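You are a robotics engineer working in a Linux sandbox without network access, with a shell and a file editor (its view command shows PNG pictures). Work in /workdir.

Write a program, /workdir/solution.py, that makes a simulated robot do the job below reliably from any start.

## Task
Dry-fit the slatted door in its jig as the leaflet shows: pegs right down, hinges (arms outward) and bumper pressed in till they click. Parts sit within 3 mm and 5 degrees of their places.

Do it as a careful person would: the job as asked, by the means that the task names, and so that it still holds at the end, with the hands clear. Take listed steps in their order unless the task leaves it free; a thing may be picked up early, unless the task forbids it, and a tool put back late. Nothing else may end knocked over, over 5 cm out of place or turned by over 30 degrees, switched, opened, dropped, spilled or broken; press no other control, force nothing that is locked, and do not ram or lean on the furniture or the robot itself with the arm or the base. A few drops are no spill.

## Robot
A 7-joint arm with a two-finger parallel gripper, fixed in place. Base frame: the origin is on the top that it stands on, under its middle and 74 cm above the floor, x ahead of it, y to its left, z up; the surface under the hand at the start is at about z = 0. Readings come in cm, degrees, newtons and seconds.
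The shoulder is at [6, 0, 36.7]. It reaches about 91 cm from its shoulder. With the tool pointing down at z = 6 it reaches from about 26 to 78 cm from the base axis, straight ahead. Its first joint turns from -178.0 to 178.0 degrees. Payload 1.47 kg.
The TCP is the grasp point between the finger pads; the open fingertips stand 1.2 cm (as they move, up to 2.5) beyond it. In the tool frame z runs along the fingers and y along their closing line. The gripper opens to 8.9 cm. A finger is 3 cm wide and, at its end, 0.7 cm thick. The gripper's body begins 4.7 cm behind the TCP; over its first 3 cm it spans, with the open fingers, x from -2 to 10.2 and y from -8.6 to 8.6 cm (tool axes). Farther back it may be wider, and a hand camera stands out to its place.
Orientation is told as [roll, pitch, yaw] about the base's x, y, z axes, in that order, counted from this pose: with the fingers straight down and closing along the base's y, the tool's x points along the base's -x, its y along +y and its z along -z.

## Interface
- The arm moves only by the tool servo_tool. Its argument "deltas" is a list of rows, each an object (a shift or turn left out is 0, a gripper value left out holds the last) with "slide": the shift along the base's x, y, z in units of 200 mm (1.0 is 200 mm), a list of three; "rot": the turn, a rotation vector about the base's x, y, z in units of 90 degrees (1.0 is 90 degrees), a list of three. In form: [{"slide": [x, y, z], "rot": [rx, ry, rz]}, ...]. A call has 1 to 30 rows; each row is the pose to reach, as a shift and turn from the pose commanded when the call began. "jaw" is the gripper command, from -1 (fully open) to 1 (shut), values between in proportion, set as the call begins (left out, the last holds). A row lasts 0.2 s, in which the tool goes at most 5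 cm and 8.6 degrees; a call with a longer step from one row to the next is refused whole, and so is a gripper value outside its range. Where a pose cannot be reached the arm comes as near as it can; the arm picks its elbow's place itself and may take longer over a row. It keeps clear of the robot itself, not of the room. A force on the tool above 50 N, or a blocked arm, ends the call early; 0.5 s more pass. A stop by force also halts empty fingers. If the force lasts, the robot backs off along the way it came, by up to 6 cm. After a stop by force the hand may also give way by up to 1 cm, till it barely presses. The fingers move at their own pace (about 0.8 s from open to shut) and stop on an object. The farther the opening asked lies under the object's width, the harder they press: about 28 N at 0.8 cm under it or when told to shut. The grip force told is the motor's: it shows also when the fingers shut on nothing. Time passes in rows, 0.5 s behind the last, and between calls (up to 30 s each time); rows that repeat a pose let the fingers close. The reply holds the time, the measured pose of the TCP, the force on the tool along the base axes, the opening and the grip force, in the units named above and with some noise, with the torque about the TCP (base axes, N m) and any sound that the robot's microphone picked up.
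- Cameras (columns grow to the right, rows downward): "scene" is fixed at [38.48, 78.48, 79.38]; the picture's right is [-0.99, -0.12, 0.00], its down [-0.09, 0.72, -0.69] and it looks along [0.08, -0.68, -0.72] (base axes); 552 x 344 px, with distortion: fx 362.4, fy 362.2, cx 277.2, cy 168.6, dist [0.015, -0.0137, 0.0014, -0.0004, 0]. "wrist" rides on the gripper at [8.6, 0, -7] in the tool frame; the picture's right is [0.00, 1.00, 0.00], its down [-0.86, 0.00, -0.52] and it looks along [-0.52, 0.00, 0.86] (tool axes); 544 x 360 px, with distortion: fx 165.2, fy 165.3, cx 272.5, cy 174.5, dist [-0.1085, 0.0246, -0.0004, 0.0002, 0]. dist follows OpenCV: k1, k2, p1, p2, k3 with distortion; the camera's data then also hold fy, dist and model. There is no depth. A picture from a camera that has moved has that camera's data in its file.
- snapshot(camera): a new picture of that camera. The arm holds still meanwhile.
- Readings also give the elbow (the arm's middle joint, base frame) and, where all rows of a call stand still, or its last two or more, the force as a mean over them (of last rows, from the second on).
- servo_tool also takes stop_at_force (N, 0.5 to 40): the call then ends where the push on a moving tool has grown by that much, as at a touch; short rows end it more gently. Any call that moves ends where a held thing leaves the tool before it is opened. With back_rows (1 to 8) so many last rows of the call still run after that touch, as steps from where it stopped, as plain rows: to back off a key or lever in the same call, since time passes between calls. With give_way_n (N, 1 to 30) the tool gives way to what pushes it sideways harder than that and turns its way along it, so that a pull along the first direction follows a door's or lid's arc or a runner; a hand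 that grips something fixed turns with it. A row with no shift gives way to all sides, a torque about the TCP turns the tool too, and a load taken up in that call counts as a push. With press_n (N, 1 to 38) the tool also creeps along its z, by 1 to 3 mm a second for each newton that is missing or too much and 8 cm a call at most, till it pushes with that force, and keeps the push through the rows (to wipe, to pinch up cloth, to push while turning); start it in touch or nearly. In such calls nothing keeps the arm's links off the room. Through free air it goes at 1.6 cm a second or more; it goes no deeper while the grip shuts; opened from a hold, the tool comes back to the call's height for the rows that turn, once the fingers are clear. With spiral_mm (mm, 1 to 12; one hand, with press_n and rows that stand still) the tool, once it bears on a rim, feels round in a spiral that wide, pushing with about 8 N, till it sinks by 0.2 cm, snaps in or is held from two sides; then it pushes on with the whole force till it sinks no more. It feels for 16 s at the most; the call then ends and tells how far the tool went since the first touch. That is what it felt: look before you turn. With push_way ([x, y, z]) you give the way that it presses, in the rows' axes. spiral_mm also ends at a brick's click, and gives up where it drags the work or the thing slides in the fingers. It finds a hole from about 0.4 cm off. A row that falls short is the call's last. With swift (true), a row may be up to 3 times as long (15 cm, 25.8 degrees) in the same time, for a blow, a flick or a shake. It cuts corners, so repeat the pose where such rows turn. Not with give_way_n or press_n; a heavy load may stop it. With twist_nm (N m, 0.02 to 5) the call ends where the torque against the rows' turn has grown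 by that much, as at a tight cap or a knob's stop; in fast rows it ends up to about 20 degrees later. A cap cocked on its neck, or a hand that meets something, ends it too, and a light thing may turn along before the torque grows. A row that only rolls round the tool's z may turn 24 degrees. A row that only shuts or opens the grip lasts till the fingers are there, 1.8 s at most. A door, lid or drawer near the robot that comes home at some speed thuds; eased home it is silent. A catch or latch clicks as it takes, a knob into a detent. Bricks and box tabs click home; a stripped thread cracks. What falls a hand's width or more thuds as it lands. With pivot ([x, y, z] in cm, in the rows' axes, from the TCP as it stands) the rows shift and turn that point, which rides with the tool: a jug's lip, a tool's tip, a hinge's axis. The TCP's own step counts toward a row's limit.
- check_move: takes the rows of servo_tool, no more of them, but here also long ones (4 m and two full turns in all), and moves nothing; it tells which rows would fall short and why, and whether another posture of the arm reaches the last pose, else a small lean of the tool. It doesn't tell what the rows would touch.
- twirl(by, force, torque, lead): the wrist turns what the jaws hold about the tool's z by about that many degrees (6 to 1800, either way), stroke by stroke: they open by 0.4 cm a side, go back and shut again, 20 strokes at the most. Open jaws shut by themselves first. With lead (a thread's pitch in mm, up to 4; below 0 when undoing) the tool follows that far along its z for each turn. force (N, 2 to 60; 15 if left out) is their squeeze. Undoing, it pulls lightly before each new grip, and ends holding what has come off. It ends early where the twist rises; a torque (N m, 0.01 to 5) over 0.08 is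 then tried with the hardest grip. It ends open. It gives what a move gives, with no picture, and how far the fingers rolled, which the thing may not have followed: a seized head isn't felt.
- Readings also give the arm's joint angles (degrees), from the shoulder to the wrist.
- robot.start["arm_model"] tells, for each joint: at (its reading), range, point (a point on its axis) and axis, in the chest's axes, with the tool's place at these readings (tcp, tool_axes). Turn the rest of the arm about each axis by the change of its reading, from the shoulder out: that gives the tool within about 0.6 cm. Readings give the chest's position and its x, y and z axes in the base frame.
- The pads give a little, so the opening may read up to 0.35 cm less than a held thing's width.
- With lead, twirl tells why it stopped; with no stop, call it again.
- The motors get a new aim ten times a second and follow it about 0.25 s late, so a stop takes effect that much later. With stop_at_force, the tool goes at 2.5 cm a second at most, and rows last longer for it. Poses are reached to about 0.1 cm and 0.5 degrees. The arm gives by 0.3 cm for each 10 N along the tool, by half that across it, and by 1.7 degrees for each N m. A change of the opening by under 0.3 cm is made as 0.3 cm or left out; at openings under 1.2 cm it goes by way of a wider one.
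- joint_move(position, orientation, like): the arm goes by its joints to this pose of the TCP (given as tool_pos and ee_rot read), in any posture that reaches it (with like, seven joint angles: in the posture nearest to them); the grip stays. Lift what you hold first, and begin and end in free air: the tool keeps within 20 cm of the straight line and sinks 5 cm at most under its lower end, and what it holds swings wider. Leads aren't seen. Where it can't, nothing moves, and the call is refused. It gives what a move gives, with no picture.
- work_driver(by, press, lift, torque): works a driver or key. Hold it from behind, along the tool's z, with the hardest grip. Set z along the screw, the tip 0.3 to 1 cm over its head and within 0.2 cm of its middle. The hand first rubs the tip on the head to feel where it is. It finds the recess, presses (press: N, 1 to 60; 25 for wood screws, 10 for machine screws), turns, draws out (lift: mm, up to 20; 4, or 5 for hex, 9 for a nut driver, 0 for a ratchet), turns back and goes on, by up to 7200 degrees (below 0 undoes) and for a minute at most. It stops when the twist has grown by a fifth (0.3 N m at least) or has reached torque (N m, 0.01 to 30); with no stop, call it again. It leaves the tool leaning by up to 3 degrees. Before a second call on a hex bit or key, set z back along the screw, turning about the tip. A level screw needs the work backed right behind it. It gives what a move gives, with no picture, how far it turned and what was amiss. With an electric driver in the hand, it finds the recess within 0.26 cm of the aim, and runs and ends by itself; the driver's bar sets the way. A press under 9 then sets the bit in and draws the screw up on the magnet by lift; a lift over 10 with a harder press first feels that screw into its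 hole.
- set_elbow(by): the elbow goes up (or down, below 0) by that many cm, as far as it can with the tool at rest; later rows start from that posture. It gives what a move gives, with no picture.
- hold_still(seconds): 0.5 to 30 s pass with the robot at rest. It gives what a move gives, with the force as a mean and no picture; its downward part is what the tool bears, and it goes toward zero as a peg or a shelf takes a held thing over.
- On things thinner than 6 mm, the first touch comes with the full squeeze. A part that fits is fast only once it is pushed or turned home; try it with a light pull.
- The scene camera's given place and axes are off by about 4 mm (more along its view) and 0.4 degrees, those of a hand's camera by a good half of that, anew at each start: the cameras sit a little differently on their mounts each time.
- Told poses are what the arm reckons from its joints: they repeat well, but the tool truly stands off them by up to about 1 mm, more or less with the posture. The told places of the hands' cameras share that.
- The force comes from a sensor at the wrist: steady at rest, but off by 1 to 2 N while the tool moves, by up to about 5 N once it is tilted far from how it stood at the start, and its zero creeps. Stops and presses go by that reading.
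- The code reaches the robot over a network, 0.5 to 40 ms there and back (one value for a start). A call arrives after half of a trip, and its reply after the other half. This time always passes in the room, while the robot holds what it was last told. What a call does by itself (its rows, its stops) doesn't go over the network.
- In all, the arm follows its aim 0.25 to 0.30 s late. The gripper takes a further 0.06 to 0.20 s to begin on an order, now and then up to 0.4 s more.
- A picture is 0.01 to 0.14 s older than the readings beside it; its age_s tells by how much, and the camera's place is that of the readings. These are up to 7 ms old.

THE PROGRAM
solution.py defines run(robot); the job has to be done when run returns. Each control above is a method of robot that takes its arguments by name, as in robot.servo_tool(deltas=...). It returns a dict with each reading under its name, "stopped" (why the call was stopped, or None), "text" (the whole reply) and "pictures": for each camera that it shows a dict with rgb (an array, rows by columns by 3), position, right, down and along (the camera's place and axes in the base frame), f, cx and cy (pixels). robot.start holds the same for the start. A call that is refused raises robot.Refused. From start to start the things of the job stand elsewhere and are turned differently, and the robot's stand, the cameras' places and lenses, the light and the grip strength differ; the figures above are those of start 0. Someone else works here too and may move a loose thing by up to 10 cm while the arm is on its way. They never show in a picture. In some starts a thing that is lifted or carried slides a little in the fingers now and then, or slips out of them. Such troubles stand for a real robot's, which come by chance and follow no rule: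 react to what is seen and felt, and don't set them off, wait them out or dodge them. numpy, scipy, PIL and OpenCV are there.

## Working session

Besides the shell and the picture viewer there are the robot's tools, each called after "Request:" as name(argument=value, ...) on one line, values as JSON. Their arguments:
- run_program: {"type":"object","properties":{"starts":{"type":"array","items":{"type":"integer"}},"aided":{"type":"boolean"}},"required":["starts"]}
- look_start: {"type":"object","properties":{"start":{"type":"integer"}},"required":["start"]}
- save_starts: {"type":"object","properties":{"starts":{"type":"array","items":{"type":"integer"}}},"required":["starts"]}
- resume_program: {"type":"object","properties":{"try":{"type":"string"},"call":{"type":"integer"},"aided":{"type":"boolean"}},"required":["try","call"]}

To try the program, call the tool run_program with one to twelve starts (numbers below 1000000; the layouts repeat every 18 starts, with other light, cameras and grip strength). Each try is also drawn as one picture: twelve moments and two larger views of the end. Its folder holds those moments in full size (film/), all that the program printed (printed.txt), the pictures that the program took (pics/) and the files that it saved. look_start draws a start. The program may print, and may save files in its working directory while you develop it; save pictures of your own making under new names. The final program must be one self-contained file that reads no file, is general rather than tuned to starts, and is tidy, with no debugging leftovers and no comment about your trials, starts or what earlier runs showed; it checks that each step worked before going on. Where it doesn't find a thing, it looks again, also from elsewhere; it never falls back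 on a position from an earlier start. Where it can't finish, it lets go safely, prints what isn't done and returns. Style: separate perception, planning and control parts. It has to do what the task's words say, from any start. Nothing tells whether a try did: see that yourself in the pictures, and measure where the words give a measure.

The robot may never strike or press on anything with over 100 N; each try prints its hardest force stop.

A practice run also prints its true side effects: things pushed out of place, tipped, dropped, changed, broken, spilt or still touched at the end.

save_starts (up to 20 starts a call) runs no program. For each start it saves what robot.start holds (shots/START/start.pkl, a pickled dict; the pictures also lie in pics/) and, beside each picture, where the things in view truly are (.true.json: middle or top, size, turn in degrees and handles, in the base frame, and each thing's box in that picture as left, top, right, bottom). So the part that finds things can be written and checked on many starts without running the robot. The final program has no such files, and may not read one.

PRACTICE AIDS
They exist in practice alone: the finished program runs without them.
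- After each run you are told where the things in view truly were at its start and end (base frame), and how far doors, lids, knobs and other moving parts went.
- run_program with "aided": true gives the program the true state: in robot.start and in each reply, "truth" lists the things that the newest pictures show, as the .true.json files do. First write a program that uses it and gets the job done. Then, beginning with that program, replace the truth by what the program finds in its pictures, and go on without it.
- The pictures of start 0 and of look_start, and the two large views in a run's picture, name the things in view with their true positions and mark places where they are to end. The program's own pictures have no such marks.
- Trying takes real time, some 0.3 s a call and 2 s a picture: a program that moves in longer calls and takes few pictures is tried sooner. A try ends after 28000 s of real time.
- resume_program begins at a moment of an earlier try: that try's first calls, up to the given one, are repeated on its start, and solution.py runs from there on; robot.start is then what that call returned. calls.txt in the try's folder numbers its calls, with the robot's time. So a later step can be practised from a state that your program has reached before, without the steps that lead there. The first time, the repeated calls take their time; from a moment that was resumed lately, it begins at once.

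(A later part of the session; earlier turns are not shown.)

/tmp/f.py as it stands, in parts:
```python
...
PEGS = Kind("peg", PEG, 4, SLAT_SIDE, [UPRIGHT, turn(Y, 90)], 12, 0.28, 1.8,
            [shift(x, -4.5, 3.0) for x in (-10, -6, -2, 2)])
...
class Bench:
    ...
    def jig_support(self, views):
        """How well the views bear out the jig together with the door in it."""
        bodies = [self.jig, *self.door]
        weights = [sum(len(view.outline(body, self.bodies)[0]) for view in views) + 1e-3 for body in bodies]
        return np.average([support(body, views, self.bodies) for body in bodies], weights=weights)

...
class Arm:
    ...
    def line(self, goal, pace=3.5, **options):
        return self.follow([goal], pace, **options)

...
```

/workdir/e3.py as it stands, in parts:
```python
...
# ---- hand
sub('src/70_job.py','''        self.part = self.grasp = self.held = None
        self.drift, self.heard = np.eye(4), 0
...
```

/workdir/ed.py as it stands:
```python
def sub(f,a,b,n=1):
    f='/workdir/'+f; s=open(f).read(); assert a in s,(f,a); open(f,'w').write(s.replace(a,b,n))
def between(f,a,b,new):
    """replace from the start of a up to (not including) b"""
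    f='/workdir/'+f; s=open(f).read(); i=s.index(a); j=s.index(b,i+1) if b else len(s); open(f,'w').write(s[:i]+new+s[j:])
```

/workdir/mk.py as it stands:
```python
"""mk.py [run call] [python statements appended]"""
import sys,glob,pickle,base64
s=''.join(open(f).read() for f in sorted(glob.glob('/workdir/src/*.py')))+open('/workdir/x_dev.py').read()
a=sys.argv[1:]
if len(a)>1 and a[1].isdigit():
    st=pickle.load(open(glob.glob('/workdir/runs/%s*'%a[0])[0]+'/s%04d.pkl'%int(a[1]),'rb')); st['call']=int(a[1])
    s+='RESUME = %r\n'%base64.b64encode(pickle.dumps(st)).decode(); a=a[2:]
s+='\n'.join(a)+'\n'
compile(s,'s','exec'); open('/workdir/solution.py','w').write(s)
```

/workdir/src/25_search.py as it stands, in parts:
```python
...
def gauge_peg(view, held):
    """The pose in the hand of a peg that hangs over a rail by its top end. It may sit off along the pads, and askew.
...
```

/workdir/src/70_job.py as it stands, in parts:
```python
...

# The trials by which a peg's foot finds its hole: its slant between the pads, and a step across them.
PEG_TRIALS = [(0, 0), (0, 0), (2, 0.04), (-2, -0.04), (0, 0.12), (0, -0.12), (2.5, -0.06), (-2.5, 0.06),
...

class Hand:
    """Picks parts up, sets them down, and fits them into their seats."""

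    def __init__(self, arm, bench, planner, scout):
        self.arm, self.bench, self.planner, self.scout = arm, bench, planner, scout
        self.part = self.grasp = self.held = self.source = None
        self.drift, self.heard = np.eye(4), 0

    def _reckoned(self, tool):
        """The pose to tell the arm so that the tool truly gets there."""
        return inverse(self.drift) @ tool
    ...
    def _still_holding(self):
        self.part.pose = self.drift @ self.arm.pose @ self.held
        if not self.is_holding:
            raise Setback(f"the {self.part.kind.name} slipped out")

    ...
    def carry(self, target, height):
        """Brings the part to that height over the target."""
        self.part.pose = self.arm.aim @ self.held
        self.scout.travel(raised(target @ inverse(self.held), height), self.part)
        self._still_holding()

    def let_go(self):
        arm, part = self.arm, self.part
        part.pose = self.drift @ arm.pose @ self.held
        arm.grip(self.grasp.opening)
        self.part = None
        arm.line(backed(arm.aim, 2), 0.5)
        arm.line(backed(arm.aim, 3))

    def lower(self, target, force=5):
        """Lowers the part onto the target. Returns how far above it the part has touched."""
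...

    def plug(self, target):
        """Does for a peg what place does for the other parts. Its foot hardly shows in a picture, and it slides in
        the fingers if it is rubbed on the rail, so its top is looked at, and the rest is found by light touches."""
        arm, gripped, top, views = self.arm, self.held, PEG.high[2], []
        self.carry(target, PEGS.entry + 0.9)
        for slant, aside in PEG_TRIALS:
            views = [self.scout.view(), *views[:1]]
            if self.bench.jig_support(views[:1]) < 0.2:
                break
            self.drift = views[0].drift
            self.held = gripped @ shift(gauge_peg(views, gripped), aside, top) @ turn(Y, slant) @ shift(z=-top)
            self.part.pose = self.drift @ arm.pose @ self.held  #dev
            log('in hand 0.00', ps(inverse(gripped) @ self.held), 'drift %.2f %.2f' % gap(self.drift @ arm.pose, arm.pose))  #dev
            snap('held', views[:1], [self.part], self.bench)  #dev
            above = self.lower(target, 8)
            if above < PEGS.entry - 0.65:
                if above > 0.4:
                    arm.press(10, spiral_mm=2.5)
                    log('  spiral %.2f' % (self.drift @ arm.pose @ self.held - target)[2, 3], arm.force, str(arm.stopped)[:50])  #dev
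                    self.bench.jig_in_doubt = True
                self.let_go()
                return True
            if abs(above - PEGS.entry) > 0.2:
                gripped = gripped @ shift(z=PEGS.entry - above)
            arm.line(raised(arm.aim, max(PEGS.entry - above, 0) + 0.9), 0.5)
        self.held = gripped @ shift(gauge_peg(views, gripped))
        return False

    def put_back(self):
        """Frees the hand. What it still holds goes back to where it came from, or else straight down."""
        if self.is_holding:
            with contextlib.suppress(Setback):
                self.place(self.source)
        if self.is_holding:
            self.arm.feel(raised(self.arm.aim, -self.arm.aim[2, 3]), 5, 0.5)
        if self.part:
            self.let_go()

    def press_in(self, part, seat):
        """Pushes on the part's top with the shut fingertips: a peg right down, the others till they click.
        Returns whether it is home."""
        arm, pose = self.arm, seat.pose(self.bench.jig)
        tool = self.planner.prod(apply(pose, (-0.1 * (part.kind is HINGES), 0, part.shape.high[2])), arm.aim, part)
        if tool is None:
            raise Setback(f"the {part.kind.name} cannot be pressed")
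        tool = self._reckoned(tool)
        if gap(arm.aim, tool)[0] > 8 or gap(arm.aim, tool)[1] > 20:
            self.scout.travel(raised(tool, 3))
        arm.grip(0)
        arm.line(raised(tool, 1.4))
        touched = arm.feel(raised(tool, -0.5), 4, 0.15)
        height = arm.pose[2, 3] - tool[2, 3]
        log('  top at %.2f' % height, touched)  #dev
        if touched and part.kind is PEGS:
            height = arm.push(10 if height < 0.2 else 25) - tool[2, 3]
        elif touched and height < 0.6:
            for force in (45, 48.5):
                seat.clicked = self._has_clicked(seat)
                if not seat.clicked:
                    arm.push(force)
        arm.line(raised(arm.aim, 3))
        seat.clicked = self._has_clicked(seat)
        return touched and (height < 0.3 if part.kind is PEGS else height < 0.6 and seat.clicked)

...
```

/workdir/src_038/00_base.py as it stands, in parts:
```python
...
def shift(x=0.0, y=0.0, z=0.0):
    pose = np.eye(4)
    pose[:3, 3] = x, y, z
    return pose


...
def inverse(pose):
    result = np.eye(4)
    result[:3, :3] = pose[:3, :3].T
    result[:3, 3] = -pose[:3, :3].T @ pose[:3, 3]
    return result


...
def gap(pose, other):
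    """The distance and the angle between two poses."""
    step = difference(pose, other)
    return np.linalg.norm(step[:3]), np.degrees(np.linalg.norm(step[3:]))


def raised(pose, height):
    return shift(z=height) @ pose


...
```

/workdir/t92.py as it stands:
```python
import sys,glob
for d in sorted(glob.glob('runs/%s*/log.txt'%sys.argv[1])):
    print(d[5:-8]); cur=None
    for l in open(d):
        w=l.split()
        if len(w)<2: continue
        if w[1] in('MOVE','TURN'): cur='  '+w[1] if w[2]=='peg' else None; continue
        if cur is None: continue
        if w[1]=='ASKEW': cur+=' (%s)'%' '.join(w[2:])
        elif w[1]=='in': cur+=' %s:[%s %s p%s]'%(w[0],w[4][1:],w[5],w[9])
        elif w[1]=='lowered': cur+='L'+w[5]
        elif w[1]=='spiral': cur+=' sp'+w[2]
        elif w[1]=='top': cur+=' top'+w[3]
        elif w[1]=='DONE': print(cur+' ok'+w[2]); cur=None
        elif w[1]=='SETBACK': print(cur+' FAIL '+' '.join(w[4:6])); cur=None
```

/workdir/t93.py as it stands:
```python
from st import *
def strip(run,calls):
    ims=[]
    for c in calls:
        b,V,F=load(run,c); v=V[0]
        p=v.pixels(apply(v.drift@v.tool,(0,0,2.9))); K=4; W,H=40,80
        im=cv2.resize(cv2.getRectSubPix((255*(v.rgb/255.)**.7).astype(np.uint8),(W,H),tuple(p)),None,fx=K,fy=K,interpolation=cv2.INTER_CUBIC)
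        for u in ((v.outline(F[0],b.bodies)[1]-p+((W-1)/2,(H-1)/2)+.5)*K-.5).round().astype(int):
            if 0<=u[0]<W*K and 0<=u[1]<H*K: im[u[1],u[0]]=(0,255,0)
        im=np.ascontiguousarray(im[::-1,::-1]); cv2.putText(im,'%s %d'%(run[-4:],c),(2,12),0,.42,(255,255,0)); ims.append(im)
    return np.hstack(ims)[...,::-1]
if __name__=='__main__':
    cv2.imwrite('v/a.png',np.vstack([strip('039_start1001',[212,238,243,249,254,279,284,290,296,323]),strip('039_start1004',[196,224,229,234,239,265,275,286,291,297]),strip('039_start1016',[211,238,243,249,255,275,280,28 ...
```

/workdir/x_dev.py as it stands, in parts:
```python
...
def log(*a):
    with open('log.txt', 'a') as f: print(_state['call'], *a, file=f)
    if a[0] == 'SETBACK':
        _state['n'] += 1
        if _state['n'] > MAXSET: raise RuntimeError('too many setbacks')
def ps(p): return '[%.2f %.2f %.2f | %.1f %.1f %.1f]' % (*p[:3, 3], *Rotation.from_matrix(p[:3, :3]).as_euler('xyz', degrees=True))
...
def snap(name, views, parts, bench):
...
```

```bash
cd /workdir && cat src/65_scout.py; python3 t92.py 039
```

```text
# ======================================================================================
# Control: going about and looking
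# ======================================================================================

# Places in the jig's frame to look at, and from how high, for each side of the bench.
STATIONS = {FRAME_SIDE: [(-24, 3, 22), (-28, -3, 22), (-40, 3, 22), (-42, -3, 22)],
            SLAT_SIDE: [(28, 6, 20), (32, 4, 20), (22, -10, 16), (22, -14, 16), (36, -14, 16), (36, -10, 16)],
            JIG_TOP: [(0, 8, 20), (0, -10, 20), (0, -2, 22)]}


class Scout:
    """Takes the hand about, and keeps the bench up to date with what its camera shows.
    blanks are the sightings that a close look has not borne out."""

    def __init__(self, arm, bench, planner):
        self.arm, self.bench, self.planner = arm, bench, planner
        self.blanks = []

    def travel(self, goal, part=None):
        """Takes the tool to the goal, clear of everything; part is in the hand."""
        arm, joints = self.arm, self.planner.kinematics.posture(goal)
        if joints is None:
            raise Setback("a pose is out of reach")
        held, grip = part and inverse(arm.aim) @ part.pose, arm.opening
        elbow = self.planner.kinematics.chain(joints)[1][3, 2]
        twisting = max(lean(-end[:3, 2]) for end in (arm.aim, goal)) > 35 and gap(arm.aim, goal)[1] > 25
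        for attempt in range(3):
            if twisting or attempt:
                self._swing(goal if attempt < 2 else None, joints)
            if part:
                part.pose = arm.aim @ held
            path = self.planner.path(arm.joints, arm.aim, goal, joints, arm.opening, part)
            arrived = arm.opening > grip - 0.6 and arm.follow(path, 2.5 if part else 3.5)
            if part and (arm.opening < grip - 0.6 or "left the tool" in str(arm.stopped)):
                raise Setback(f"the {part.kind.name} slipped out")
            if arrived and arm.elbow < elbow - 5:
                arm.raise_elbow()
                log('elbow', arm.joints.round(), joints.round(), arm.elbow, elbow)  #dev
            if arrived and (part or arm.elbow > elbow - 15 and np.abs(arm.joints - joints)[4:].max() < 90):
                return
            log('travel trouble', arrived, arm.stopped, arm.joints.round(), joints.round())  #dev
        raise Setback("the arm did not get there")

    def _swing(self, goal=None, posture=None):
        """Rises, and goes by the joints to high over the goal, near its posture, or else to over the jig."""
        arm, kinematics = self.arm, self.planner.kinematics
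        arm.follow(self.planner.ascent(arm.aim, 24))
        middle = self.bench.at(0, -6, 32)
        home = tool_pose(middle, heading(-kinematics.outward(middle)))
        ends = [(home, kinematics.posture(home))]
        if goal is not None:
            above = self.planner.ascent(goal, 22)[-1]
            ends = [(above, kinematics.solve(above, posture)), (above, kinematics.posture(above)), *ends]
        for end, joints in ends:
            if joints is not None and kinematics.slack(joints) > -8 and arm.repose(end, joints):
                return
            log('no swing', joints, arm.stopped)  #dev

    def view(self):
        view = self.arm.view()
        register(view, self.bench.landmarks, self.bench.bodies)
        return view

    def look(self, point, height, earlier=(), take=None):
        """A new view of a point, unlike the earlier ones, in a list; empty if there is no way to it."""
        tool = self.planner.lookout(point, height, self.arm.aim, earlier)
        if tool is None:
            return []
        if self.arm.opening < 8:
            self.arm.grip(FULLY_OPEN)
        self.travel(tool)
        return [(take or self.view)()]

    def tour(self, side, take=None):
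        views = []
        for x, y, height in STATIONS[side]:
            views += self.look(self.bench.at(x, y, 2), height, views[-1:], take)
        return views

    def find_jig(self):
        """Finds the jig in the scene camera's picture; if the arm is in the way, it moves aside."""
        arm = self.arm
        arm.line(raised(arm.aim, max(0, 36 - arm.aim[2, 3])))
        for swing in (0, 35, -70):
            arm.line(turn(Z, swing) @ arm.aim)
            view = arm.view("scene")
            jig = find_fixture(JIG, [view], np.eye(4), (-20, 85, -75, 75), np.arange(0, 360, 4), 0.8)
            log('jig in scene', jig and ps(jig.pose), jig and '%.2f %.2f' % (support(jig, [view]), colour_match(jig, [view])))  #dev
            if jig and support(jig, [view]) > 0.35 and colour_match(jig, [view]) > 0.4:
                self.bench.jig, self.bench.origin = jig, jig.pose
                return
        raise Setback("the jig is not to be seen")

    def survey(self):
        """Finds the jig, the boards and the parts, and how the hand's camera sits and tints."""
        bench, mount, views, sightings = self.bench, self.arm.mounts["wrist"], [], []
        self.find_jig()
        self._swing()
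        for _ in range(3):
            views += self.look(bench.at(0, 0, 2), 22, views, self.arm.view)
        for view in views:
            jig = find_fixture(JIG, [view], bench.jig.pose, (-6, 6, -6, 6), np.arange(-4, 5))
            if jig:
                fit(jig, [view], spread(1, 0.5, 0.6, 2), (5, 3, 2))
                log('jig seen', ps(jig.pose), '%.2f %.2f' % (support(jig, [view]), colour_match(jig, [view])))  #dev
                if support(jig, [view]) > 0.35:
                    sightings.append((view, bench.jig, measure_edges(view, jig, [], 2)))
        if len(sightings) < 2:
            raise Setback("the jig is not where it seemed")
        calibrate(mount, [bench.jig], sightings, (60, 30, 10, 5, 3, 1, 1))
        pad = apply(bench.jig.pose, patch(-6, 6, -10, 10, 2.6))
        mount.grey = np.median(np.concatenate([tint(colours_at(view, pad[view.sees(pad)])) for view in views]), axis=0)
        toured = self._tour_boards()
        for reach in (4, 2):
            sightings = [(view, body, measure_edges(view, body, bench.bodies, reach))
                         for view in sum(toured.values(), views) for body in bench.landmarks]
            calibrate(mount, bench.landmarks, sightings, (2, 1, 0.7))
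        bench.origin = bench.jig.pose
        self._find_parts(toured)

    def review(self):
        """Looks the jig over, in case it has been shifted. Returns the views."""
        views = self.tour(JIG_TOP, self.arm.view)
        self.bench.follow_jig(views)
        return views

    def survey_again(self):
        """Forgets all that is loose and finds it afresh."""
        self.review()
        self._find_parts(self._tour_boards())

    def _tour_boards(self):
        """Goes over both sides of the jig, forgets the loose parts and finds the boards. Returns each side's views."""
        toured = {side: self.tour(side, self.arm.view) for side in (SLAT_SIDE, FRAME_SIDE)}
        self.bench.parts = [part for part in self.bench.parts if part.seat]
        for shape, side in ((SLAT_BOARD, SLAT_SIDE), (FRAME_BOARD, FRAME_SIDE)):
            self.find_board(shape, toured[side])
        return toured

    def find_board(self, shape, views):
        bench, x = self.bench, 30 if shape is SLAT_BOARD else -32
        board = find_fixture(shape, views, bench.origin, (x - 11, x + 11, -11, 11), np.arange(-12, 13, 2),
                             others=[bench.jig, *bench.parts])
        bench.boards = [each for each in (*bench.boards, board) if each and (each is board or each.shape is not shape)]

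    def _find_parts(self, toured):
        """The stiles and rails hide most of their board's edges, so it is found afresh once they are known."""
        bench = self.bench
        for view in sum(toured.values(), []):
            register(view, bench.landmarks, bench.bodies)
        for kind in (HINGE_STILES, BUMPER_STILES, RAILS):
            self._take_stock(kind, toured[FRAME_SIDE], FRAME_SIDE)
        self.find_board(FRAME_BOARD, toured[FRAME_SIDE])
        for kind in KINDS:
            self._take_stock(kind, toured[kind.home], kind.home)
        report(self)  #dev

    def _take_stock(self, kind, views, limits, spare=5):
        """Adds the missing parts of a kind that the views show plainly; returns the doubtful sightings."""
        bench = self.bench
        bench.adopt(bench.in_sockets(kind, views), views)
        if not bench.missing(kind):
            return []
        found = bench.candidates(kind, views, limits, spare + bench.missing(kind))
        log('stock', kind.name, brief(bench, found))  #dev
        sure = bench.adopt(found, views, 1.25 if kind.is_small else 1)
        return [part for part in found if part not in sure and part.score > 0.25 * kind.trust]

    def inspect(self, kind, point, *reaches):
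        """Looks closely for a part of the kind, within growing reaches of a point; adds and returns it, or None."""
        bench, views = self.bench, []
        for _ in range(3 if kind.is_small else 2):
            views += self.look(point, 13 if kind.is_small else 20, views)
        for reach in reaches if views else ():
            found = bench.best_near(kind, views, point, reach)
            if kind.is_small and found and found[0].is_vague and found[0].score < kind.trust:
                found = bench.best_near(kind, views, found[0].middle, 3.5)
            log('inspect', kind.name, brief(bench, found[:3]))  #dev
            snap(kind.name, views, found[:1], bench)  #dev
            for part in bench.adopt(found[:1], views):
                if kind.is_small and lean(part.pose[:3, 2]) > 25:
                    bench.adopt_neighbours(part, views)
                return part
        return None

    def find_again(self, part):
        """Forgets where the part was and looks for it around there. Returns it afresh, or None."""
        self.bench.parts.remove(part)
        point = np.minimum(part.middle, (np.inf, np.inf, 5))
        return self.inspect(part.kind, point, *(3.5, 14)[not part.kind.is_small:])

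    def search(self, kind):
        """Goes over the whole bench, the kind's own side first, till it has found one more of the kind."""
        def promise(part):
            return part.score / 2 ** sum(blank.kind is kind and np.linalg.norm(blank.middle - part.middle) < 4
                                         for blank in self.blanks)

        for side in sorted(STATIONS, key=lambda side: (side != kind.home, side != JIG_TOP)):
            missing = self.bench.missing(kind)
            doubtful = self._take_stock(kind, self.tour(side), side, 12)
            if self.bench.missing(kind) < missing:
                return
            for _ in doubtful[:4]:
                part = max(doubtful, key=promise)
                doubtful.remove(part)
                if self.inspect(kind, part.middle, 3 + 0.3 * kind.shape.radius):
                    return
                self.blanks.append(part)
        raise Setback(f"no {kind.name} is to be seen")


039_start1001
  MOVE (0 0 0) 155:[-0.10 0.00 p0.0]L0.08 top0.08 ok4
  MOVE (0.5 0.45 0) 178:[-0.18 0.00 p0.0]L0.52 sp-0.23 top0.11 ok5
  MOVE (0 0 0) 212:[0.22 0.00 p0.0]L0.01 top0.08 ok6
  MOVE (-0.2 0.2 -7) 238:[0.18 0.00 p0.0]L1.17 243:[-0.50 0.00 p0.0]L1.74 249:[-0.56 0.04 p2.0]L1.72 254:[-0.46 -0.04 p-2.0]L1.77 259:[-0.50 0.12 p0.0]L1.75 264:[-0.50 -0.12 p0.0]L1.72 269:[-0.60 -0.06 p2.5]L1.67 274:[-0.44 0.06 p-2.5]L1.74 279:[-0.58 0.00 p5.0]L1.65 284:[0.56 0.00 p-5.0]L1.41 290:[-0.29 0.00 p7.5]L2.77 296:[0.23 0.00 p-7.5]L1.97 302:[-0.33 0.00 p10.0]L1.68 307:[0.23 0.00 p-10.0]L1.94 312:[-0.45 0.00 p12.5]L1.59 318:[0.09 0.00 p-12.5]L2.20 323:[-0.29 0.00 p15.0]L1.19 328:[0.03 0.00 p-15.0]L2.32 334:[0.03 -0.00 p-0.1]L0.94 FAIL is not
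  MOVE 405:[-0.06 0.00 p0.0]L0.08 top0.11 ok7
039_start1004
  MOVE (0 0 0) 137:[0.06 0.00 p0.0]L0.06 top0.05 ok4
  MOVE (0.5 0.45 0) 161:[-0.34 0.00 p0.0]L0.51 sp0.28 top0.02 ok5
  MOVE (0 0 0) 196:[0.16 0.00 p0.0]L0.09 top0.09 ok6
  MOVE (-0.2 0.2 7) 224:[0.12 0.00 p0.0]L1.99 229:[0.12 0.00 p0.0]L2.00 234:[0.06 0.04 p2.0]L2.00 239:[0.44 -0.04 p-2.0]L1.74 244:[0.34 0.12 p0.0]L1.73 249:[0.34 -0.12 p0.0]L1.74 254:[0.26 -0.06 p2.5]L1.74 260:[0.42 0.06 p-2.5]L1.71 265:[0.18 0.00 p5.0]L1.74 270:[0.50 0.00 p-5.0]L1.66 275:[0.09 0.00 p7.5]L1.61 281:[0.51 0.00 p-7.5]L1.58 286:[-0.09 0.00 p10.0]L1.36 291:[0.03 0.00 p-10.0]L2.18 297:[-0.25 0.00 p12.5]L1.11 sp-0.08 top-0.58 FAIL is not
  MOVE 372:[0.16 0.00 p0.0]L0.05 top0.05 ok7
039_start1008
  MOVE (0 0 0) 140:[0.12 0.00 p0.0]L0.04 top0.05 ok4
  MOVE (0.5 0.45 0) 164:[-0.10 0.00 p0.0]L2.28 169:[-0.62 0.00 p0.0]L0.02 top0.07 ok5
  MOVE (0 0 0) 194:[0.10 0.00 p0.0]L-0.01 top0.02 ok6
  MOVE (0.2 0.2 -7) 220:[-0.44 0.00 p0.0]L1.81 225:[-0.46 0.00 p0.0]L1.16 230:[0.48 0.04 p2.0]L2.62 235:[-0.24 -0.04 p-2.0]L0.87 sp-0.06 top0.07 ok7
039_start1016
  MOVE (0 0 0) 152:[-0.02 0.00 p0.0]L0.10 top0.06 ok4
  MOVE (0.5 0.45 0) 177:[-0.82 0.00 p0.0]L2.31 182:[-0.32 0.00 p0.0]L0.02 top0.06 ok5
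  MOVE (0 0 0) 206:[0.20 0.00 p0.0]L1.65 211:[0.20 0.00 p0.0]L0.03 top0.06 ok6
  MOVE (-0.2 0.2 -7) 238:[0.12 0.00 p0.0]L1.93 243:[0.12 0.00 p0.0]L1.21 249:[-0.62 0.04 p2.0]L1.75 255:[-0.54 -0.04 p-2.0]L1.80 260:[-0.62 0.12 p0.0]L1.76 265:[-0.62 -0.12 p0.0]L1.77 270:[-0.70 -0.06 p2.5]L1.72 275:[-0.54 0.06 p-2.5]L1.80 280:[-0.78 0.00 p5.0]L2.01 285:[-0.18 0.00 p-5.0]L1.55 291:[-0.45 0.00 p7.5]L2.29 296:[0.31 0.00 p-7.5]L1.12 sp0.28 top0.06 ok7
```

```bash
cd /workdir && grep -n "Kind(" -B1 -A1 src/*.py | cut -c1-170; python3 - <<'EOF'
from ed import *
f='src/70_job.py'
between(f,"# The trials by which a peg's foot","\n\nclass Hand",'''# The steps, along the pads and across them, by which a peg's foot searches for its hole.
PEG_STEPS = [(0, 0), (0, 0), (0.14, 0), (-0.14, 0), (0, 0.14), (0, -0.14), (0.28, 0), (-0.28, 0),
             *itertools.product((0.15, -0.15), repeat=2)]
''')
between(f,"    def plug(self, target):","    def put_back(self):",'''    def plug(self, target):
        """Does for a peg what place does for the other parts. A peg turns in the fingers if it is rubbed on the rail,
        so it is gauged over the plain wood beside its hole, and the hole is found by light touches."""
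        arm, gripped, jig = self.arm, self.held, self.bench.jig.pose
        along = -np.sign((inverse(jig) @ target)[0, 3]) * jig[:3, 0]
        self.carry(target, PEGS.entry + 0.9)
        for step, aside in zip(PEG_STEPS, itertools.cycle((3.5, 5, 6.5))):
            arm.line(shift(*aside * along) @ arm.aim, 1.5)
            view = self.scout.view()
            self._still_holding()
            if self.bench.jig_support([view]) < 0.2:
                break
            self.drift, self.held = view.drift, gauge_peg(view, gripped)
            self.part.pose = self.drift @ arm.pose @ self.held  #dev
            log('in hand 0.00', ps(inverse(gripped) @ self.held), 'drift %.2f %.2f' % gap(self.drift @ arm.pose, arm.pose), np.sign(gripped[0, 0]), step)  #dev
            snap('held', [view], [self.part], self.bench)  #dev
            above = self.lower(target @ shift(*step), 8)
            if above < PEGS.entry - 0.4:
                self.let_go()
                return True
            if abs(above - PEGS.entry) > 0.2:
                gripped = gripped @ shift(z=PEGS.entry - above)
            arm.line(raised(arm.aim, 1), 0.5)
        return False

''')
sub(f,'''        arm.line(raised(tool, 1.4))
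''','''        arm.line(raised(tool, part.kind.entry + 0.5))
''')
sub(f,'''        if touched and part.kind is PEGS:
''','''        if touched and part.kind is PEGS and height < PEGS.entry - 0.3:
''')
EOF
grep -n "itertools" src/00_base.py; grep -n "class Kind" -A22 src/*.py | cut -c1-150
```

```text
src/30_bench.py-33-
src/30_bench.py:34:HINGE_STILES = Kind("hinge stile", HINGE_STILE, 1, FRAME_SIDE, [UPRIGHT], 2, 0.38, 0.62)
src/30_bench.py:35:BUMPER_STILES = Kind("bumper stile", BUMPER_STILE, 1, FRAME_SIDE, [UPRIGHT], 2, 0.38, 0.62)
src/30_bench.py:36:RAILS = Kind("rail", RAIL, 2, FRAME_SIDE, [UPRIGHT], 2, 0.4, 0.9)
src/30_bench.py:37:SLATS = Kind("slat", SLAT, 5, SLAT_SIDE, [UPRIGHT], 3, 0.42, 1.2)
src/30_bench.py:38:PEGS = Kind("peg", PEG, 4, SLAT_SIDE, [UPRIGHT, turn(Y, 90)], 12, 0.28, 1.8,
src/30_bench.py-39-            [shift(x, -4.5, 3.0) for x in (-10, -6, -2, 2)])
src/30_bench.py:40:HINGES = Kind("hinge", HINGE, 2, SLAT_SIDE,
src/30_bench.py-41-              [UPRIGHT] + [lying(HINGE, roll, (-0.2, 0, 1.8)) for roll in range(0, 360, 30)], 10, 0.36, 0.95,
src/30_bench.py-42-              [shift(x, -11.5, 2.5) for x in (-7.5, 1.5)])
src/30_bench.py:43:BUMPERS = Kind("bumper", BUMPER, 1, SLAT_SIDE, [turn(Y, tilt) for tilt in (0, 63, 90, 180)], 20, 0.3, 0.9,
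src/30_bench.py-44-               [shift(9, -11.5, 2.5)])
8:import itertools
src/30_bench.py:21:class Kind:
src/30_bench.py-22-    """A kind of part. It is sought in its sockets on the slat board, then in its rests, spun in steps;
src/30_bench.py-23-    a sighting counts from the score trust on. entry is how far above its seat it may first touch."""
src/30_bench.py-24-
src/30_bench.py-25-    def __init__(self, name, shape, count, home, rests, spin, trust, entry, sockets=()):
src/30_bench.py-26-        self.name, self.shape, self.count, self.home = name, shape, count, home
src/30_bench.py-27-        self.rests = [resting(shape, rest) for rest in rests]
src/30_bench.py-28-        self.beds = [rest for rest in self.rests[1:] if 70 < lean(rest[:3, 2]) < 92]
src/30_bench.py-29-        self.leanings = [resting(shape, turn(Y, tip) @ rest) for rest in self.rests[1:] for tip in either_way(22)]
src/30_bench.py-30-        self.spin, self.trust, self.entry, self.sockets = spin, trust, entry, sockets
src/30_bench.py-31-        self.is_small = bool(sockets)
src/30_bench.py-32-
src/30_bench.py-33-
src/30_bench.py-34-HINGE_STILES = Kind("hinge stile", HINGE_STILE, 1, FRAME_SIDE, [UPRIGHT], 2, 0.38, 0.62)
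src/30_bench.py-35-BUMPER_STILES = Kind("bumper stile", BUMPER_STILE, 1, FRAME_SIDE, [UPRIGHT], 2, 0.38, 0.62)
src/30_bench.py-36-RAILS = Kind("rail", RAIL, 2, FRAME_SIDE, [UPRIGHT], 2, 0.4, 0.9)
src/30_bench.py-37-SLATS = Kind("slat", SLAT, 5, SLAT_SIDE, [UPRIGHT], 3, 0.42, 1.2)
src/30_bench.py-38-PEGS = Kind("peg", PEG, 4, SLAT_SIDE, [UPRIGHT, turn(Y, 90)], 12, 0.28, 1.8,
src/30_bench.py-39-            [shift(x, -4.5, 3.0) for x in (-10, -6, -2, 2)])
src/30_bench.py-40-HINGES = Kind("hinge", HINGE, 2, SLAT_SIDE,
src/30_bench.py-41-              [UPRIGHT] + [lying(HINGE, roll, (-0.2, 0, 1.8)) for roll in range(0, 360, 30)], 10, 0.36, 0.95,
src/30_bench.py-42-              [shift(x, -11.5, 2.5) for x in (-7.5, 1.5)])
src/30_bench.py-43-BUMPERS = Kind("bumper", BUMPER, 1, SLAT_SIDE, [turn(Y, tilt) for tilt in (0, 63, 90, 180)], 20, 0.3, 0.9,
```

```bash
cd /workdir && python3 mk.py 'MAXSET=8' 'SKIP=range(8,16)' 'ASKEW=[(0,0,0),(0.2,0.2,7),(0,0,0),(0.4,0.35,4)]' && python3 -c "import solution"
```

```text
(no output)
```

Request:
run_program(starts=[1019,1022], aided=true)

```text
start 1019: the program ran to its end; ended at 474 s after 272 calls; force stops 0; side effects: none; picture: runs/040_start1019/film.png
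truly, at the start (base frame, cm): door jig middle [48.8, 7.8, 1.4], turned 135.0 degrees; hinge stile middle [68.9, -11.6, 2.1], turned 135.0 degrees; bumper stile middle [63.2, -6.0, 2.1], turned 135.0 degrees; half-lap rail middle [78.6, -14.3, 2.1], turned -137.0 degrees; half-lap rail middle [78.3, -23.8, 2.1], turned -135.0 degrees; walnut slat middle [29.6, 16.8, 1.8], turned -135.0 degrees; walnut slat middle [26.0, 20.4, 1.8], turned -135.0 degrees; walnut slat middle [22.5, 23.9, 1.8], turned -135.0 degrees; walnut slat middle [19.0, 27.4, 1.8], turned -135.0 degrees; walnut slat middle [15.4, 31.0, 1.8], turned -135.0 degrees; corner peg middle [37.8, 25.1, 3.0], turned 135.0 degrees; corner peg middle [35.0, 27.9, 3.0], turned 135.0 degrees; corner peg middle [32.2, 30.8, 3.0], turned 135.0 degrees; corner peg middle [29.4, 33.6, 3.0], turned 135.0 degrees; press-in hinge middle [40.9, 32.0, 4.5], turned 135.0 degrees; press-in hinge middle [34.5, 38.3, 4.5], turned 135.0 degrees
truly, at the end (base frame, cm): door jig middle [48.8, 7.8, 1.4], turned 135.0 degrees; hinge stile middle [55.5, 1.1, 3.0], turned 135.0 degrees; bumper stile middle [42.1, 14.5, 3.0], turned 135.0 degrees; half-lap rail middle [39.1, -1.9, 3.0], turned 135.0 degrees; half-lap rail middle [58.5, 17.5, 3.0], turned 135.0 degrees; walnut slat middle [29.6, 16.8, 1.8], turned -135.0 degrees; walnut slat middle [26.0, 20.4, 1.8], turned -135.0 degrees; walnut slat middle [22.5, 23.9, 1.8], turned -135.0 degrees; walnut slat middle [19.0, 27.4, 1.8], turned -135.0 degrees; walnut slat middle [15.4, 31.0, 1.8], turned -135.0 degrees; corner peg middle [32.4, 4.8, 3.9], turned 135.0 degrees; corner peg middle [65.3, 10.8, 3.9], turned 135.0 degrees; corner peg middle [51.8, 24.2, 3.9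], turned 139.0 degrees; press-in hinge middle [40.9, 32.0, 4.5], turned 135.0 degrees; press-in hinge middle [34.5, 38.3, 4.5], turned 135.0 degrees; push-in bumper middle [29.4, 43.5, 2.6], turned 135.0 degrees
Done: the door is dry-fitted.
calls 272 real 1021 cpu 24 setbacks 0

start 1022: the program ran to its end; ended at 486 s after 279 calls; force stops 0; side effects: none; picture: runs/040_start1022/film.png
truly, at the start (base frame, cm): door jig middle [55.9, 7.8, 1.4], turned 135.0 degrees; hinge stile middle [75.9, -12.7, 2.1], turned 133.0 degrees; bumper stile middle [70.4, -6.9, 2.1], turned 133.0 degrees; half-lap rail middle [79.8, -19.7, 2.1], turned -137.0 degrees; half-lap rail middle [84.9, -25.2, 2.1], turned -137.0 degrees; walnut slat middle [36.6, 16.8, 1.8], turned -135.0 degrees; walnut slat middle [33.1, 20.4, 1.8], turned -135.0 degrees; walnut slat middle [29.6, 23.9, 1.8], turned -135.0 degrees; walnut slat middle [26.0, 27.4, 1.8], turned -135.0 degrees; walnut slat middle [22.5, 31.0, 1.8], turned -135.0 degrees; corner peg middle [44.9, 25.1, 3.0], turned 135.0 degrees; corner peg middle [42.1, 27.9, 3.0], turned 135.0 degrees; corner peg middle [39.3, 30.8, 3.0], turned 135.0 degrees; corner peg middle [36.4, 33.6, 3.0], turned 135.0 degrees; press-in hinge middle [47.9, 32.0, 4.5], turned 135.0 degrees; press-in hinge middle [41.6, 38.3, 4.5], turned 135.0 degrees
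truly, at the end (base frame, cm): door jig middle [55.9, 7.8, 1.4], turned 135.0 degrees; hinge stile middle [62.6, 1.1, 3.0], turned 135.0 degrees; bumper stile middle [49.1, 14.5, 3.0], turned 135.0 degrees; half-lap rail middle [46.1, -2.0, 3.0], turned 135.0 degrees; half-lap rail middle [65.6, 17.5, 3.0], turned 135.0 degrees; walnut slat middle [36.6, 16.8, 1.8], turned -135.0 degrees; walnut slat middle [33.1, 20.4, 1.8], turned -135.0 degrees; walnut slat middle [29.6, 23.9, 1.8], turned -135.0 degrees; walnut slat middle [26.0, 27.4, 1.8], turned -135.0 degrees; walnut slat middle [22.5, 31.0, 1.8], turned -135.0 degrees; corner peg middle [52.8, -8.7, 3.9], turned 136.0 degrees; corner peg middle [39.4, 4.8, 3.9], turned 136.0 degrees; corner peg middle [72.3, 10.8, 3.9], turned 135.0 degrees; corner peg middle [58.9, 24.2, 3.9], turned 135.0 degrees; press-in hinge middle [47.9, 31.9, 4.5], turned 135.0 degrees; press-in hinge middle [41.6, 38.3, 4.5], turned 135.0 degrees
Done: the door is dry-fitted.
calls 279 real 1085 cpu 22 setbacks 0
```

```bash
cd /workdir && python3 t92.py 040; grep -h "in hand 0.00\|ASKEW" runs/040*/log.txt
```

```text
040_start1019
  MOVE (0 0 0) 153:[0.04 0.00 p0.0]L0.05 top0.04 ok4
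  MOVE (0.2 0.2 -7) 178:[-0.39 0.00 p7.3]L0.19 top0.03 ok5
  MOVE (0 0 0) 203:[0.07 0.00 p0.3]L0.01 top0.04 ok6
  MOVE (0.4 0.35 4) 229:[-0.60 0.00 p-4.5]L2.23 235:[0.07 0.00 p9.8]L1.33 top1.42 ok7
040_start1022
  MOVE (0 0 0) 162:[0.15 0.00 p0.3]L0.09 top0.10 ok4
  MOVE (0.2 0.2 7) 187:[-0.12 0.00 p-8.2]L2.06 193:[0.15 0.00 p-7.3]L-0.03 top0.13 ok5
  MOVE (0 0 0) 219:[-0.08 0.00 p1.3]L0.03 top0.07 ok6
  MOVE (0.4 0.35 -4) 247:[-0.65 0.00 p2.2]L2.15 253:[-0.33 0.00 p4.1]L-0.01 top0.07 ok7
141 ASKEW 0 0 0
153 in hand 0.00 [0.04 0.00 0.00 | 0.0 0.0 0.0] drift 0.04 0.03 -1.0 (0, 0)
165 ASKEW 0.2 0.2 -7
178 in hand 0.00 [-0.39 0.00 0.00 | -0.0 7.3 -0.0] drift 0.03 0.03 1.0 (0, 0)
189 ASKEW 0 0 0
203 in hand 0.00 [0.07 0.00 0.00 | 0.0 0.3 0.0] drift 0.05 0.05 -1.0 (0, 0)
217 ASKEW 0.4 0.35 4
229 in hand 0.00 [-0.60 0.00 0.00 | 0.0 -4.5 0.0] drift 0.03 0.02 -1.0 (0, 0)
235 in hand 0.00 [0.07 0.00 -0.00 | 0.0 9.8 0.0] drift 0.03 0.02 -1.0 (0, 0)
150 ASKEW 0 0 0
162 in hand 0.00 [0.15 0.00 0.00 | 0.0 0.3 0.0] drift 0.07 0.05 -1.0 (0, 0)
175 ASKEW 0.2 0.2 7
187 in hand 0.00 [-0.12 0.00 0.00 | 0.0 -8.2 0.0] drift 0.07 0.04 -1.0 (0, 0)
193 in hand 0.00 [0.15 0.00 -0.00 | 0.0 -7.3 0.0] drift 0.04 0.03 -1.0 (0, 0)
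205 ASKEW 0 0 0
219 in hand 0.00 [-0.08 0.00 0.00 | 0.0 1.3 0.0] drift 0.05 0.04 -1.0 (0, 0)
235 ASKEW 0.4 0.35 -4
247 in hand 0.00 [-0.65 0.00 0.00 | 0.0 2.2 0.0] drift 0.08 0.02 -1.0 (0, 0)
253 in hand 0.00 [-0.33 0.00 -0.00 | 0.0 4.1 0.0] drift 0.05 0.01 -1.0 (0, 0)
```

```bash
cd /workdir && python3 - <<'EOF'
from t93 import *
cv2.imwrite('v/a.png',np.vstack([strip('040_start1019',[153,178,203,229,235,235]),strip('040_start1022',[162,187,193,219,247,253])]))
EOF
sed -n '/^229/,$p' runs/040_start1019/log.txt | cut -c1-200 | head -30
```

```text
229 in hand 0.00 [-0.60 0.00 0.00 | 0.0 -4.5 0.0] drift 0.03 0.02 -1.0 (0, 0)
231   lowered True [-0.18 0.04 2.23 | 0.2 0.1 0.2] [ 0.2 -0.7  0.7] [0.05, 0.05, -0.02]
235 in hand 0.00 [0.07 0.00 -0.00 | 0.0 9.8 0.0] drift 0.03 0.02 -1.0 (0, 0)
237   lowered True [0.22 0.04 1.33 | -0.2 0.0 0.3] [ 0.1 -1.1  0.6] [0.09, 0.08, -0.02]
243   top at 1.42 True
244     push [-0.04 -0.01 -0.04] [-0.2 -0.1  2.8] [0.1, 0.02, -0.02] []
245     push [-0.04  0.04 -0.07] [-0.3 -0.3  7. ] [0.09, -0.03, -0.01] []
246     push [-0.06  0.06 -0.07] [-0.6  0.2 10.4] [0.07, 0.0, -0.01] []
247     push [-0.13  0.03 -0.1 ] [-1.1  0.6 13.7] [0.05, -0.02, 0.0] []
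248     push [-0.07  0.08 -0.11] [-1.6  0.8 18.2] [0.06, -0.01, -0.01] []
249     push [-0.1   0.11 -0.13] [-1.7  1.6 21.1] [0.01, -0.02, -0.01] []
250     push [-0.19  0.14 -0.19] [-1.6  1.2 23.9] [0.06, -0.02, -0.01] []
251     push [-0.23  0.18 -0.23] [-1.4  1.5 23.9] [0.03, 0.0, -0.01] []
252     push [-0.34  0.25 -0.37] [-1.8  2.1 21.1] [0.1, 0.08, -0.01] []
253     push [-0.74 -0.2  -1.43] [-1.5 -1.3 12. ] [0.07, -0.06, -0.02] []
254     push [-0.84 -0.25 -1.45] [-1.2 -0.7 14.8] [0.1, -0.03, -0.02] []
255     push [-0.86 -0.24 -1.47] [-2.1 -0.6 18.5] [0.07, -0.08, -0.04] []
256     push [-0.88 -0.22 -1.5 ] [-2.   0.  22.7] [0.08, -0.09, -0.03] []
257     push [-0.89 -0.2  -1.51] [-2.8 -0.4 24.7] [0.05, -0.1, -0.02] []
258     push [-0.91 -0.2  -1.51] [-1.6 -0.2 24.3] [0.09, -0.12, -0.02] []
259     push [-0.92 -0.17 -1.52] [-2.3 -0.1 25.8] [0.06, -0.13, -0.03] []
261 DONE 7 peg 457.8
271 review [0.68] [0.02 -0.01 0.00 | 0.0 -0.0 -0.1] 0.05
271 door 1.81 1.72 1.59 2.02 2.50 1.62 1.02 2.00
```

View /workdir/v/a.png

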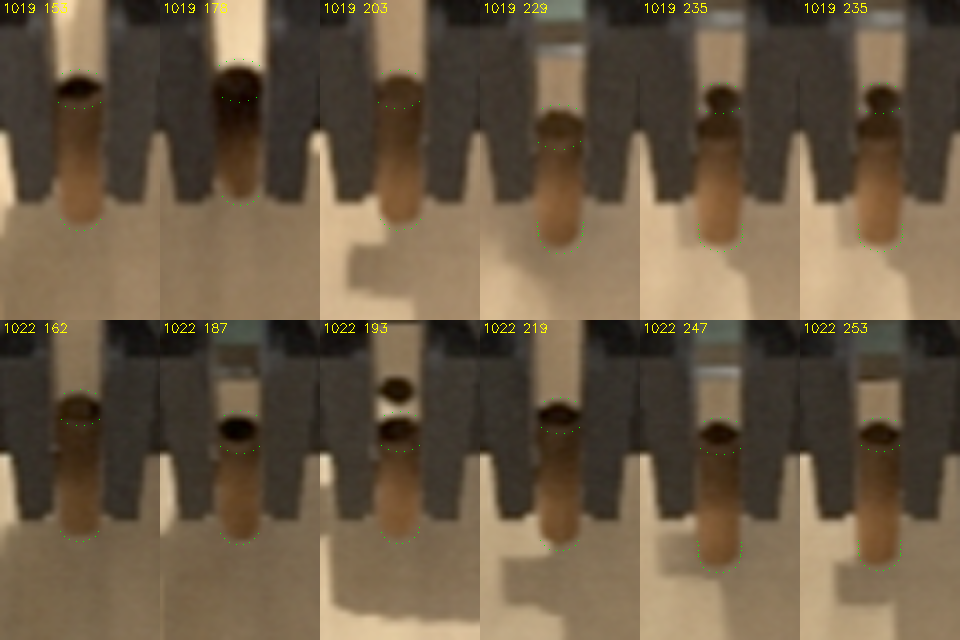

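```bash
cd /workdir && python3 - <<'EOF'
from ed import *
f='src/70_job.py'
sub(f,'''        along = -np.sign((inverse(jig) @ target)[0, 3]) * jig[:3, 0]
''','''        aside = shift(*-2.3 * np.sign((inverse(jig) @ target)[0, 3]) * jig[:3, 0])
''')
sub(f,'''        for step, aside in zip(PEG_STEPS, itertools.cycle((3.5, 5, 6.5))):
            arm.line(shift(*aside * along) @ arm.aim, 1.5)
''','''        for step in PEG_STEPS:
            arm.line(aside @ arm.aim, 1.5)
''')
EOF
python3 mk.py 'MAXSET=8' 'SKIP=range(8,16)' 'ASKEW=[(0.2,0.1,5),(0.2,0.2,8),(0,0,0),(0.4,0.35,4)]' && python3 -c "import solution"
```

```text
(no output)
```

Request:
run_program(starts=[1011,1015,1017,1020], aided=true)

```text
start 1011: the program ran to its end; ended at 507 s after 287 calls; force stops 0; side effects: none; picture: runs/041_start1011/film.png
truly, at the start (base frame, cm): door jig middle [48.8, 14.8, 1.4], turned 135.0 degrees; hinge stile middle [68.5, -6.2, 2.1], turned 134.0 degrees; bumper stile middle [62.9, -0.4, 2.1], turned 134.0 degrees; half-lap rail middle [72.4, -13.2, 2.1], turned -136.0 degrees; half-lap rail middle [79.8, -22.2, 1.8], turned -123.0 degrees; walnut slat middle [29.6, 23.9, 1.8], turned -135.0 degrees; walnut slat middle [26.0, 27.4, 1.8], turned -135.0 degrees; walnut slat middle [22.5, 31.0, 1.8], turned -135.0 degrees; walnut slat middle [19.0, 34.5, 1.8], turned -135.0 degrees; walnut slat middle [15.4, 38.0, 1.8], turned -135.0 degrees; corner peg middle [37.8, 32.2, 3.0], turned 135.0 degrees; corner peg middle [35.0, 35.0, 3.0], turned 135.0 degrees; corner peg middle [32.2, 37.8, 3.0], turned 135.0 degrees; corner peg middle [29.4, 40.7, 3.0], turned 135.0 degrees; press-in hinge middle [48.2, 41.7, 2.1], turned 47.0 degrees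; press-in hinge middle [34.5, 45.4, 4.5], turned 135.0 degrees
truly, at the end (base frame, cm): door jig middle [48.8, 14.9, 1.4], turned 135.0 degrees; hinge stile middle [55.5, 8.2, 3.0], turned 135.0 degrees; bumper stile middle [42.1, 21.6, 3.0], turned 135.0 degrees; half-lap rail middle [39.0, 5.2, 3.0], turned 135.0 degrees; half-lap rail middle [58.5, 24.5, 3.0], turned -45.0 degrees; walnut slat middle [29.6, 23.9, 1.8], turned -135.0 degrees; walnut slat middle [26.0, 27.4, 1.8], turned -135.0 degrees; walnut slat middle [22.5, 31.0, 1.8], turned -135.0 degrees; walnut slat middle [19.0, 34.5, 1.8], turned -135.0 degrees; walnut slat middle [15.4, 38.0, 1.8], turned -135.0 degrees; corner peg middle [45.7, -1.5, 3.9], turned 135.0 degrees; corner peg middle [32.3, 11.9, 3.9], turned 136.0 degrees; corner peg middle [65.3, 17.9, 3.9], turned 135.0 degrees; corner peg middle [51.9, 31.3, 3.9], turned 135.0 degrees; press-in hinge middle [48.2, 41.7, 2.1], turned 47.0 degrees; press-in hinge middle [34.5, 45.4, 4.5], turned 135.0 degrees
Done: the door is dry-fitted.
calls 287 real 1160 cpu 33 setbacks 1

start 1015: the program ran to its end; ended at 446 s after 253 calls; force stops 0; side effects: none; picture: runs/041_start1015/film.png
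truly, at the start (base frame, cm): door jig middle [48.8, 7.8, 1.4], turned 135.0 degrees; hinge stile middle [68.2, -13.8, 2.1], turned 132.0 degrees; bumper stile middle [62.9, -7.9, 2.1], turned 132.0 degrees; half-lap rail middle [72.0, -21.0, 2.1], turned -138.0 degrees; half-lap rail middle [77.0, -26.5, 2.1], turned -138.0 degrees; walnut slat middle [29.6, 16.8, 1.8], turned -135.0 degrees; walnut slat middle [26.0, 20.4, 1.8], turned -135.0 degrees; walnut slat middle [22.5, 23.9, 1.8], turned -135.0 degrees; walnut slat middle [19.0, 27.4, 1.8], turned -135.0 degrees; walnut slat middle [15.4, 31.0, 1.8], turned -135.0 degrees; corner peg middle [37.8, 25.1, 3.0], turned 135.0 degrees; corner peg middle [35.0, 27.9, 3.0], turned 135.0 degrees; corner peg middle [32.2, 30.8, 3.0], turned 135.0 degrees; corner peg middle [29.4, 33.6, 3.0], turned 135.0 degrees; press-in hinge middle [40.9, 32.0, 4.5], turned 135.0 degrees; press-in hinge middle [34.5, 38.3, 4.5], turned 135.0 degrees
truly, at the end (base frame, cm): door jig middle [48.8, 7.8, 1.4], turned 135.0 degrees; hinge stile middle [55.5, 1.1, 3.0], turned 135.0 degrees; bumper stile middle [42.1, 14.5, 3.0], turned 135.0 degrees; half-lap rail middle [39.1, -2.0, 3.0], turned 135.0 degrees; half-lap rail middle [58.6, 17.5, 3.0], turned 135.0 degrees; walnut slat middle [29.6, 16.8, 1.8], turned -135.0 degrees; walnut slat middle [26.0, 20.4, 1.8], turned -135.0 degrees; walnut slat middle [22.5, 23.9, 1.8], turned -135.0 degrees; walnut slat middle [19.0, 27.4, 1.8], turned -135.0 degrees; walnut slat middle [15.4, 31.0, 1.8], turned -135.0 degrees; corner peg middle [32.4, 4.7, 3.9], turned 135.0 degrees; corner peg middle [65.3, 10.7, 3.9], turned 135.0 degrees; corner peg middle [51.9, 24.2, 3.9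], turned 135.0 degrees; press-in hinge middle [40.9, 32.0, 4.5], turned 135.0 degrees; press-in hinge middle [34.5, 38.3, 4.5], turned 135.0 degrees; push-in bumper middle [36.9, 45.6, 1.0], turned 24.0 degrees
Done: the door is dry-fitted.
calls 253 real 999 cpu 25 setbacks 0

start 1017: the program ran to its end; ended at 458 s after 266 calls; force stops 0; side effects: none; picture: runs/041_start1017/film.png
truly, at the start (base frame, cm): door jig middle [55.9, 7.8, 1.4], turned 135.0 degrees; hinge stile middle [75.9, -11.6, 2.1], turned 135.0 degrees; bumper stile middle [70.3, -6.0, 2.1], turned 135.0 degrees; half-lap rail middle [80.0, -18.5, 2.1], turned -135.0 degrees; half-lap rail middle [85.3, -23.8, 2.1], turned -135.0 degrees; walnut slat middle [36.6, 16.8, 1.8], turned -135.0 degrees; walnut slat middle [33.1, 20.4, 1.8], turned -135.0 degrees; walnut slat middle [29.6, 23.9, 1.8], turned -135.0 degrees; walnut slat middle [26.0, 27.4, 1.8], turned -135.0 degrees; walnut slat middle [22.5, 31.0, 1.8], turned -135.0 degrees; corner peg middle [42.1, 27.9, 3.0], turned 135.0 degrees; corner peg middle [39.3, 30.8, 3.0], turned 135.0 degrees; corner peg middle [36.4, 33.6, 3.0], turned 135.0 degrees; press-in hinge middle [54.0, 34.7, 2.0], turned 57.0 degrees; press-in hinge middle [44.8, 44.0, 1.6], turned -52.0 degrees; push-in bumper middle [36.4, 43.5, 2.6], turned 135.0 degrees
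truly, at the end (base frame, cm): door jig middle [55.9, 7.8, 1.4], turned 135.0 degrees; hinge stile middle [62.6, 1.0, 3.0], turned 135.0 degrees; bumper stile middle [49.1, 14.5, 3.0], turned 135.0 degrees; half-lap rail middle [46.1, -1.9, 3.0], turned 135.0 degrees; half-lap rail middle [65.6, 17.5, 3.0], turned 135.0 degrees; walnut slat middle [36.6, 16.8, 1.8], turned -135.0 degrees; walnut slat middle [33.1, 20.4, 1.8], turned -135.0 degrees; walnut slat middle [29.6, 23.9, 1.8], turned -135.0 degrees; walnut slat middle [26.0, 27.4, 1.8], turned -135.0 degrees; walnut slat middle [22.5, 31.0, 1.8], turned -135.0 degrees; corner peg middle [52.8, -8.7, 3.9], turned 135.0 degrees; corner peg middle [39.4, 4.8, 3.9], turned 135.0 degrees; corner peg middle [72.3, 10.7, 3.9], turned 135.0 degrees; corner peg middle [58.9, 24.2, 3.9], turned 135.0 degrees; press-in hinge middle [54.0, 34.7, 2.0], turned 57.0 degrees; press-in hinge middle [44.8, 44.0, 1.6], turned -52.0 degrees
Done: the door is dry-fitted.
calls 266 real 1028 cpu 33 setbacks 0

start 1020: the program ran to its end; ended at 582 s after 295 calls; force stops 0; side effects: none; picture: runs/041_start1020/film.png
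truly, at the start (base frame, cm): door jig middle [35.0, -29.0, 1.4], turned 90.0 degrees; hinge stile middle [34.2, -57.8, 2.1], turned 92.0 degrees; bumper stile middle [33.9, -49.8, 2.1], turned 92.0 degrees; half-lap rail middle [32.4, -65.6, 2.1], turned -178.0 degrees; half-lap rail middle [32.6, -73.1, 2.1], turned -178.0 degrees; walnut slat middle [27.8, -9.0, 1.8], turned 180.0 degrees; walnut slat middle [27.8, -4.0, 1.8], turned 180.0 degrees; walnut slat middle [27.8, 1.0, 1.8], turned 180.0 degrees; walnut slat middle [27.8, 6.0, 1.8], turned 180.0 degrees; walnut slat middle [27.8, 11.0, 1.8], turned 180.0 degrees; corner peg middle [39.5, -9.0, 3.0], turned 90.0 degrees; corner peg middle [39.5, -5.0, 3.0], turned 90.0 degrees; corner peg middle [39.5, -1.0, 3.0], turned 90.0 degrees; corner peg middle [39.5, 3.0, 3.0], turned 90.0 degrees; press-in hinge middle [52.5, -8.7, 2.0], turned 15.0 degrees; press-in hinge middle [46.5, 2.7, 4.5], turned 90.0 degrees
truly, at the end (base frame, cm): door jig middle [35.0, -29.0, 1.4], turned 90.0 degrees; hinge stile middle [35.0, -38.5, 3.0], turned 90.0 degrees; bumper stile middle [35.0, -19.5, 3.0], turned 90.0 degrees; half-lap rail middle [21.3, -29.0, 3.0], turned -90.0 degrees; half-lap rail middle [48.8, -29.0, 3.0], turned 90.0 degrees; walnut slat middle [27.8, -9.0, 1.8], turned 180.0 degrees; walnut slat middle [27.8, -4.0, 1.8], turned 180.0 degrees; walnut slat middle [27.8, 1.0, 1.8], turned 180.0 degrees; walnut slat middle [27.8, 6.0, 1.8], turned 180.0 degrees; walnut slat middle [27.8, 11.0, 1.8], turned 180.0 degrees; corner peg middle [21.2, -38.5, 3.9], turned 55.0 degrees; corner peg middle [21.3, -19.5, 3.9], turned 91.0 degrees; corner peg middle [48.8, -38.5, 3.9], turned 57.0 degrees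; corner peg middle [48.8, -19.5, 3.9], turned 90.0 degrees; press-in hinge middle [52.5, -8.7, 2.0], turned 15.0 degrees; press-in hinge middle [46.5, 2.7, 4.5], turned 90.0 degrees
Done: the door is dry-fitted.
calls 295 real 1146 cpu 39 setbacks 2
```

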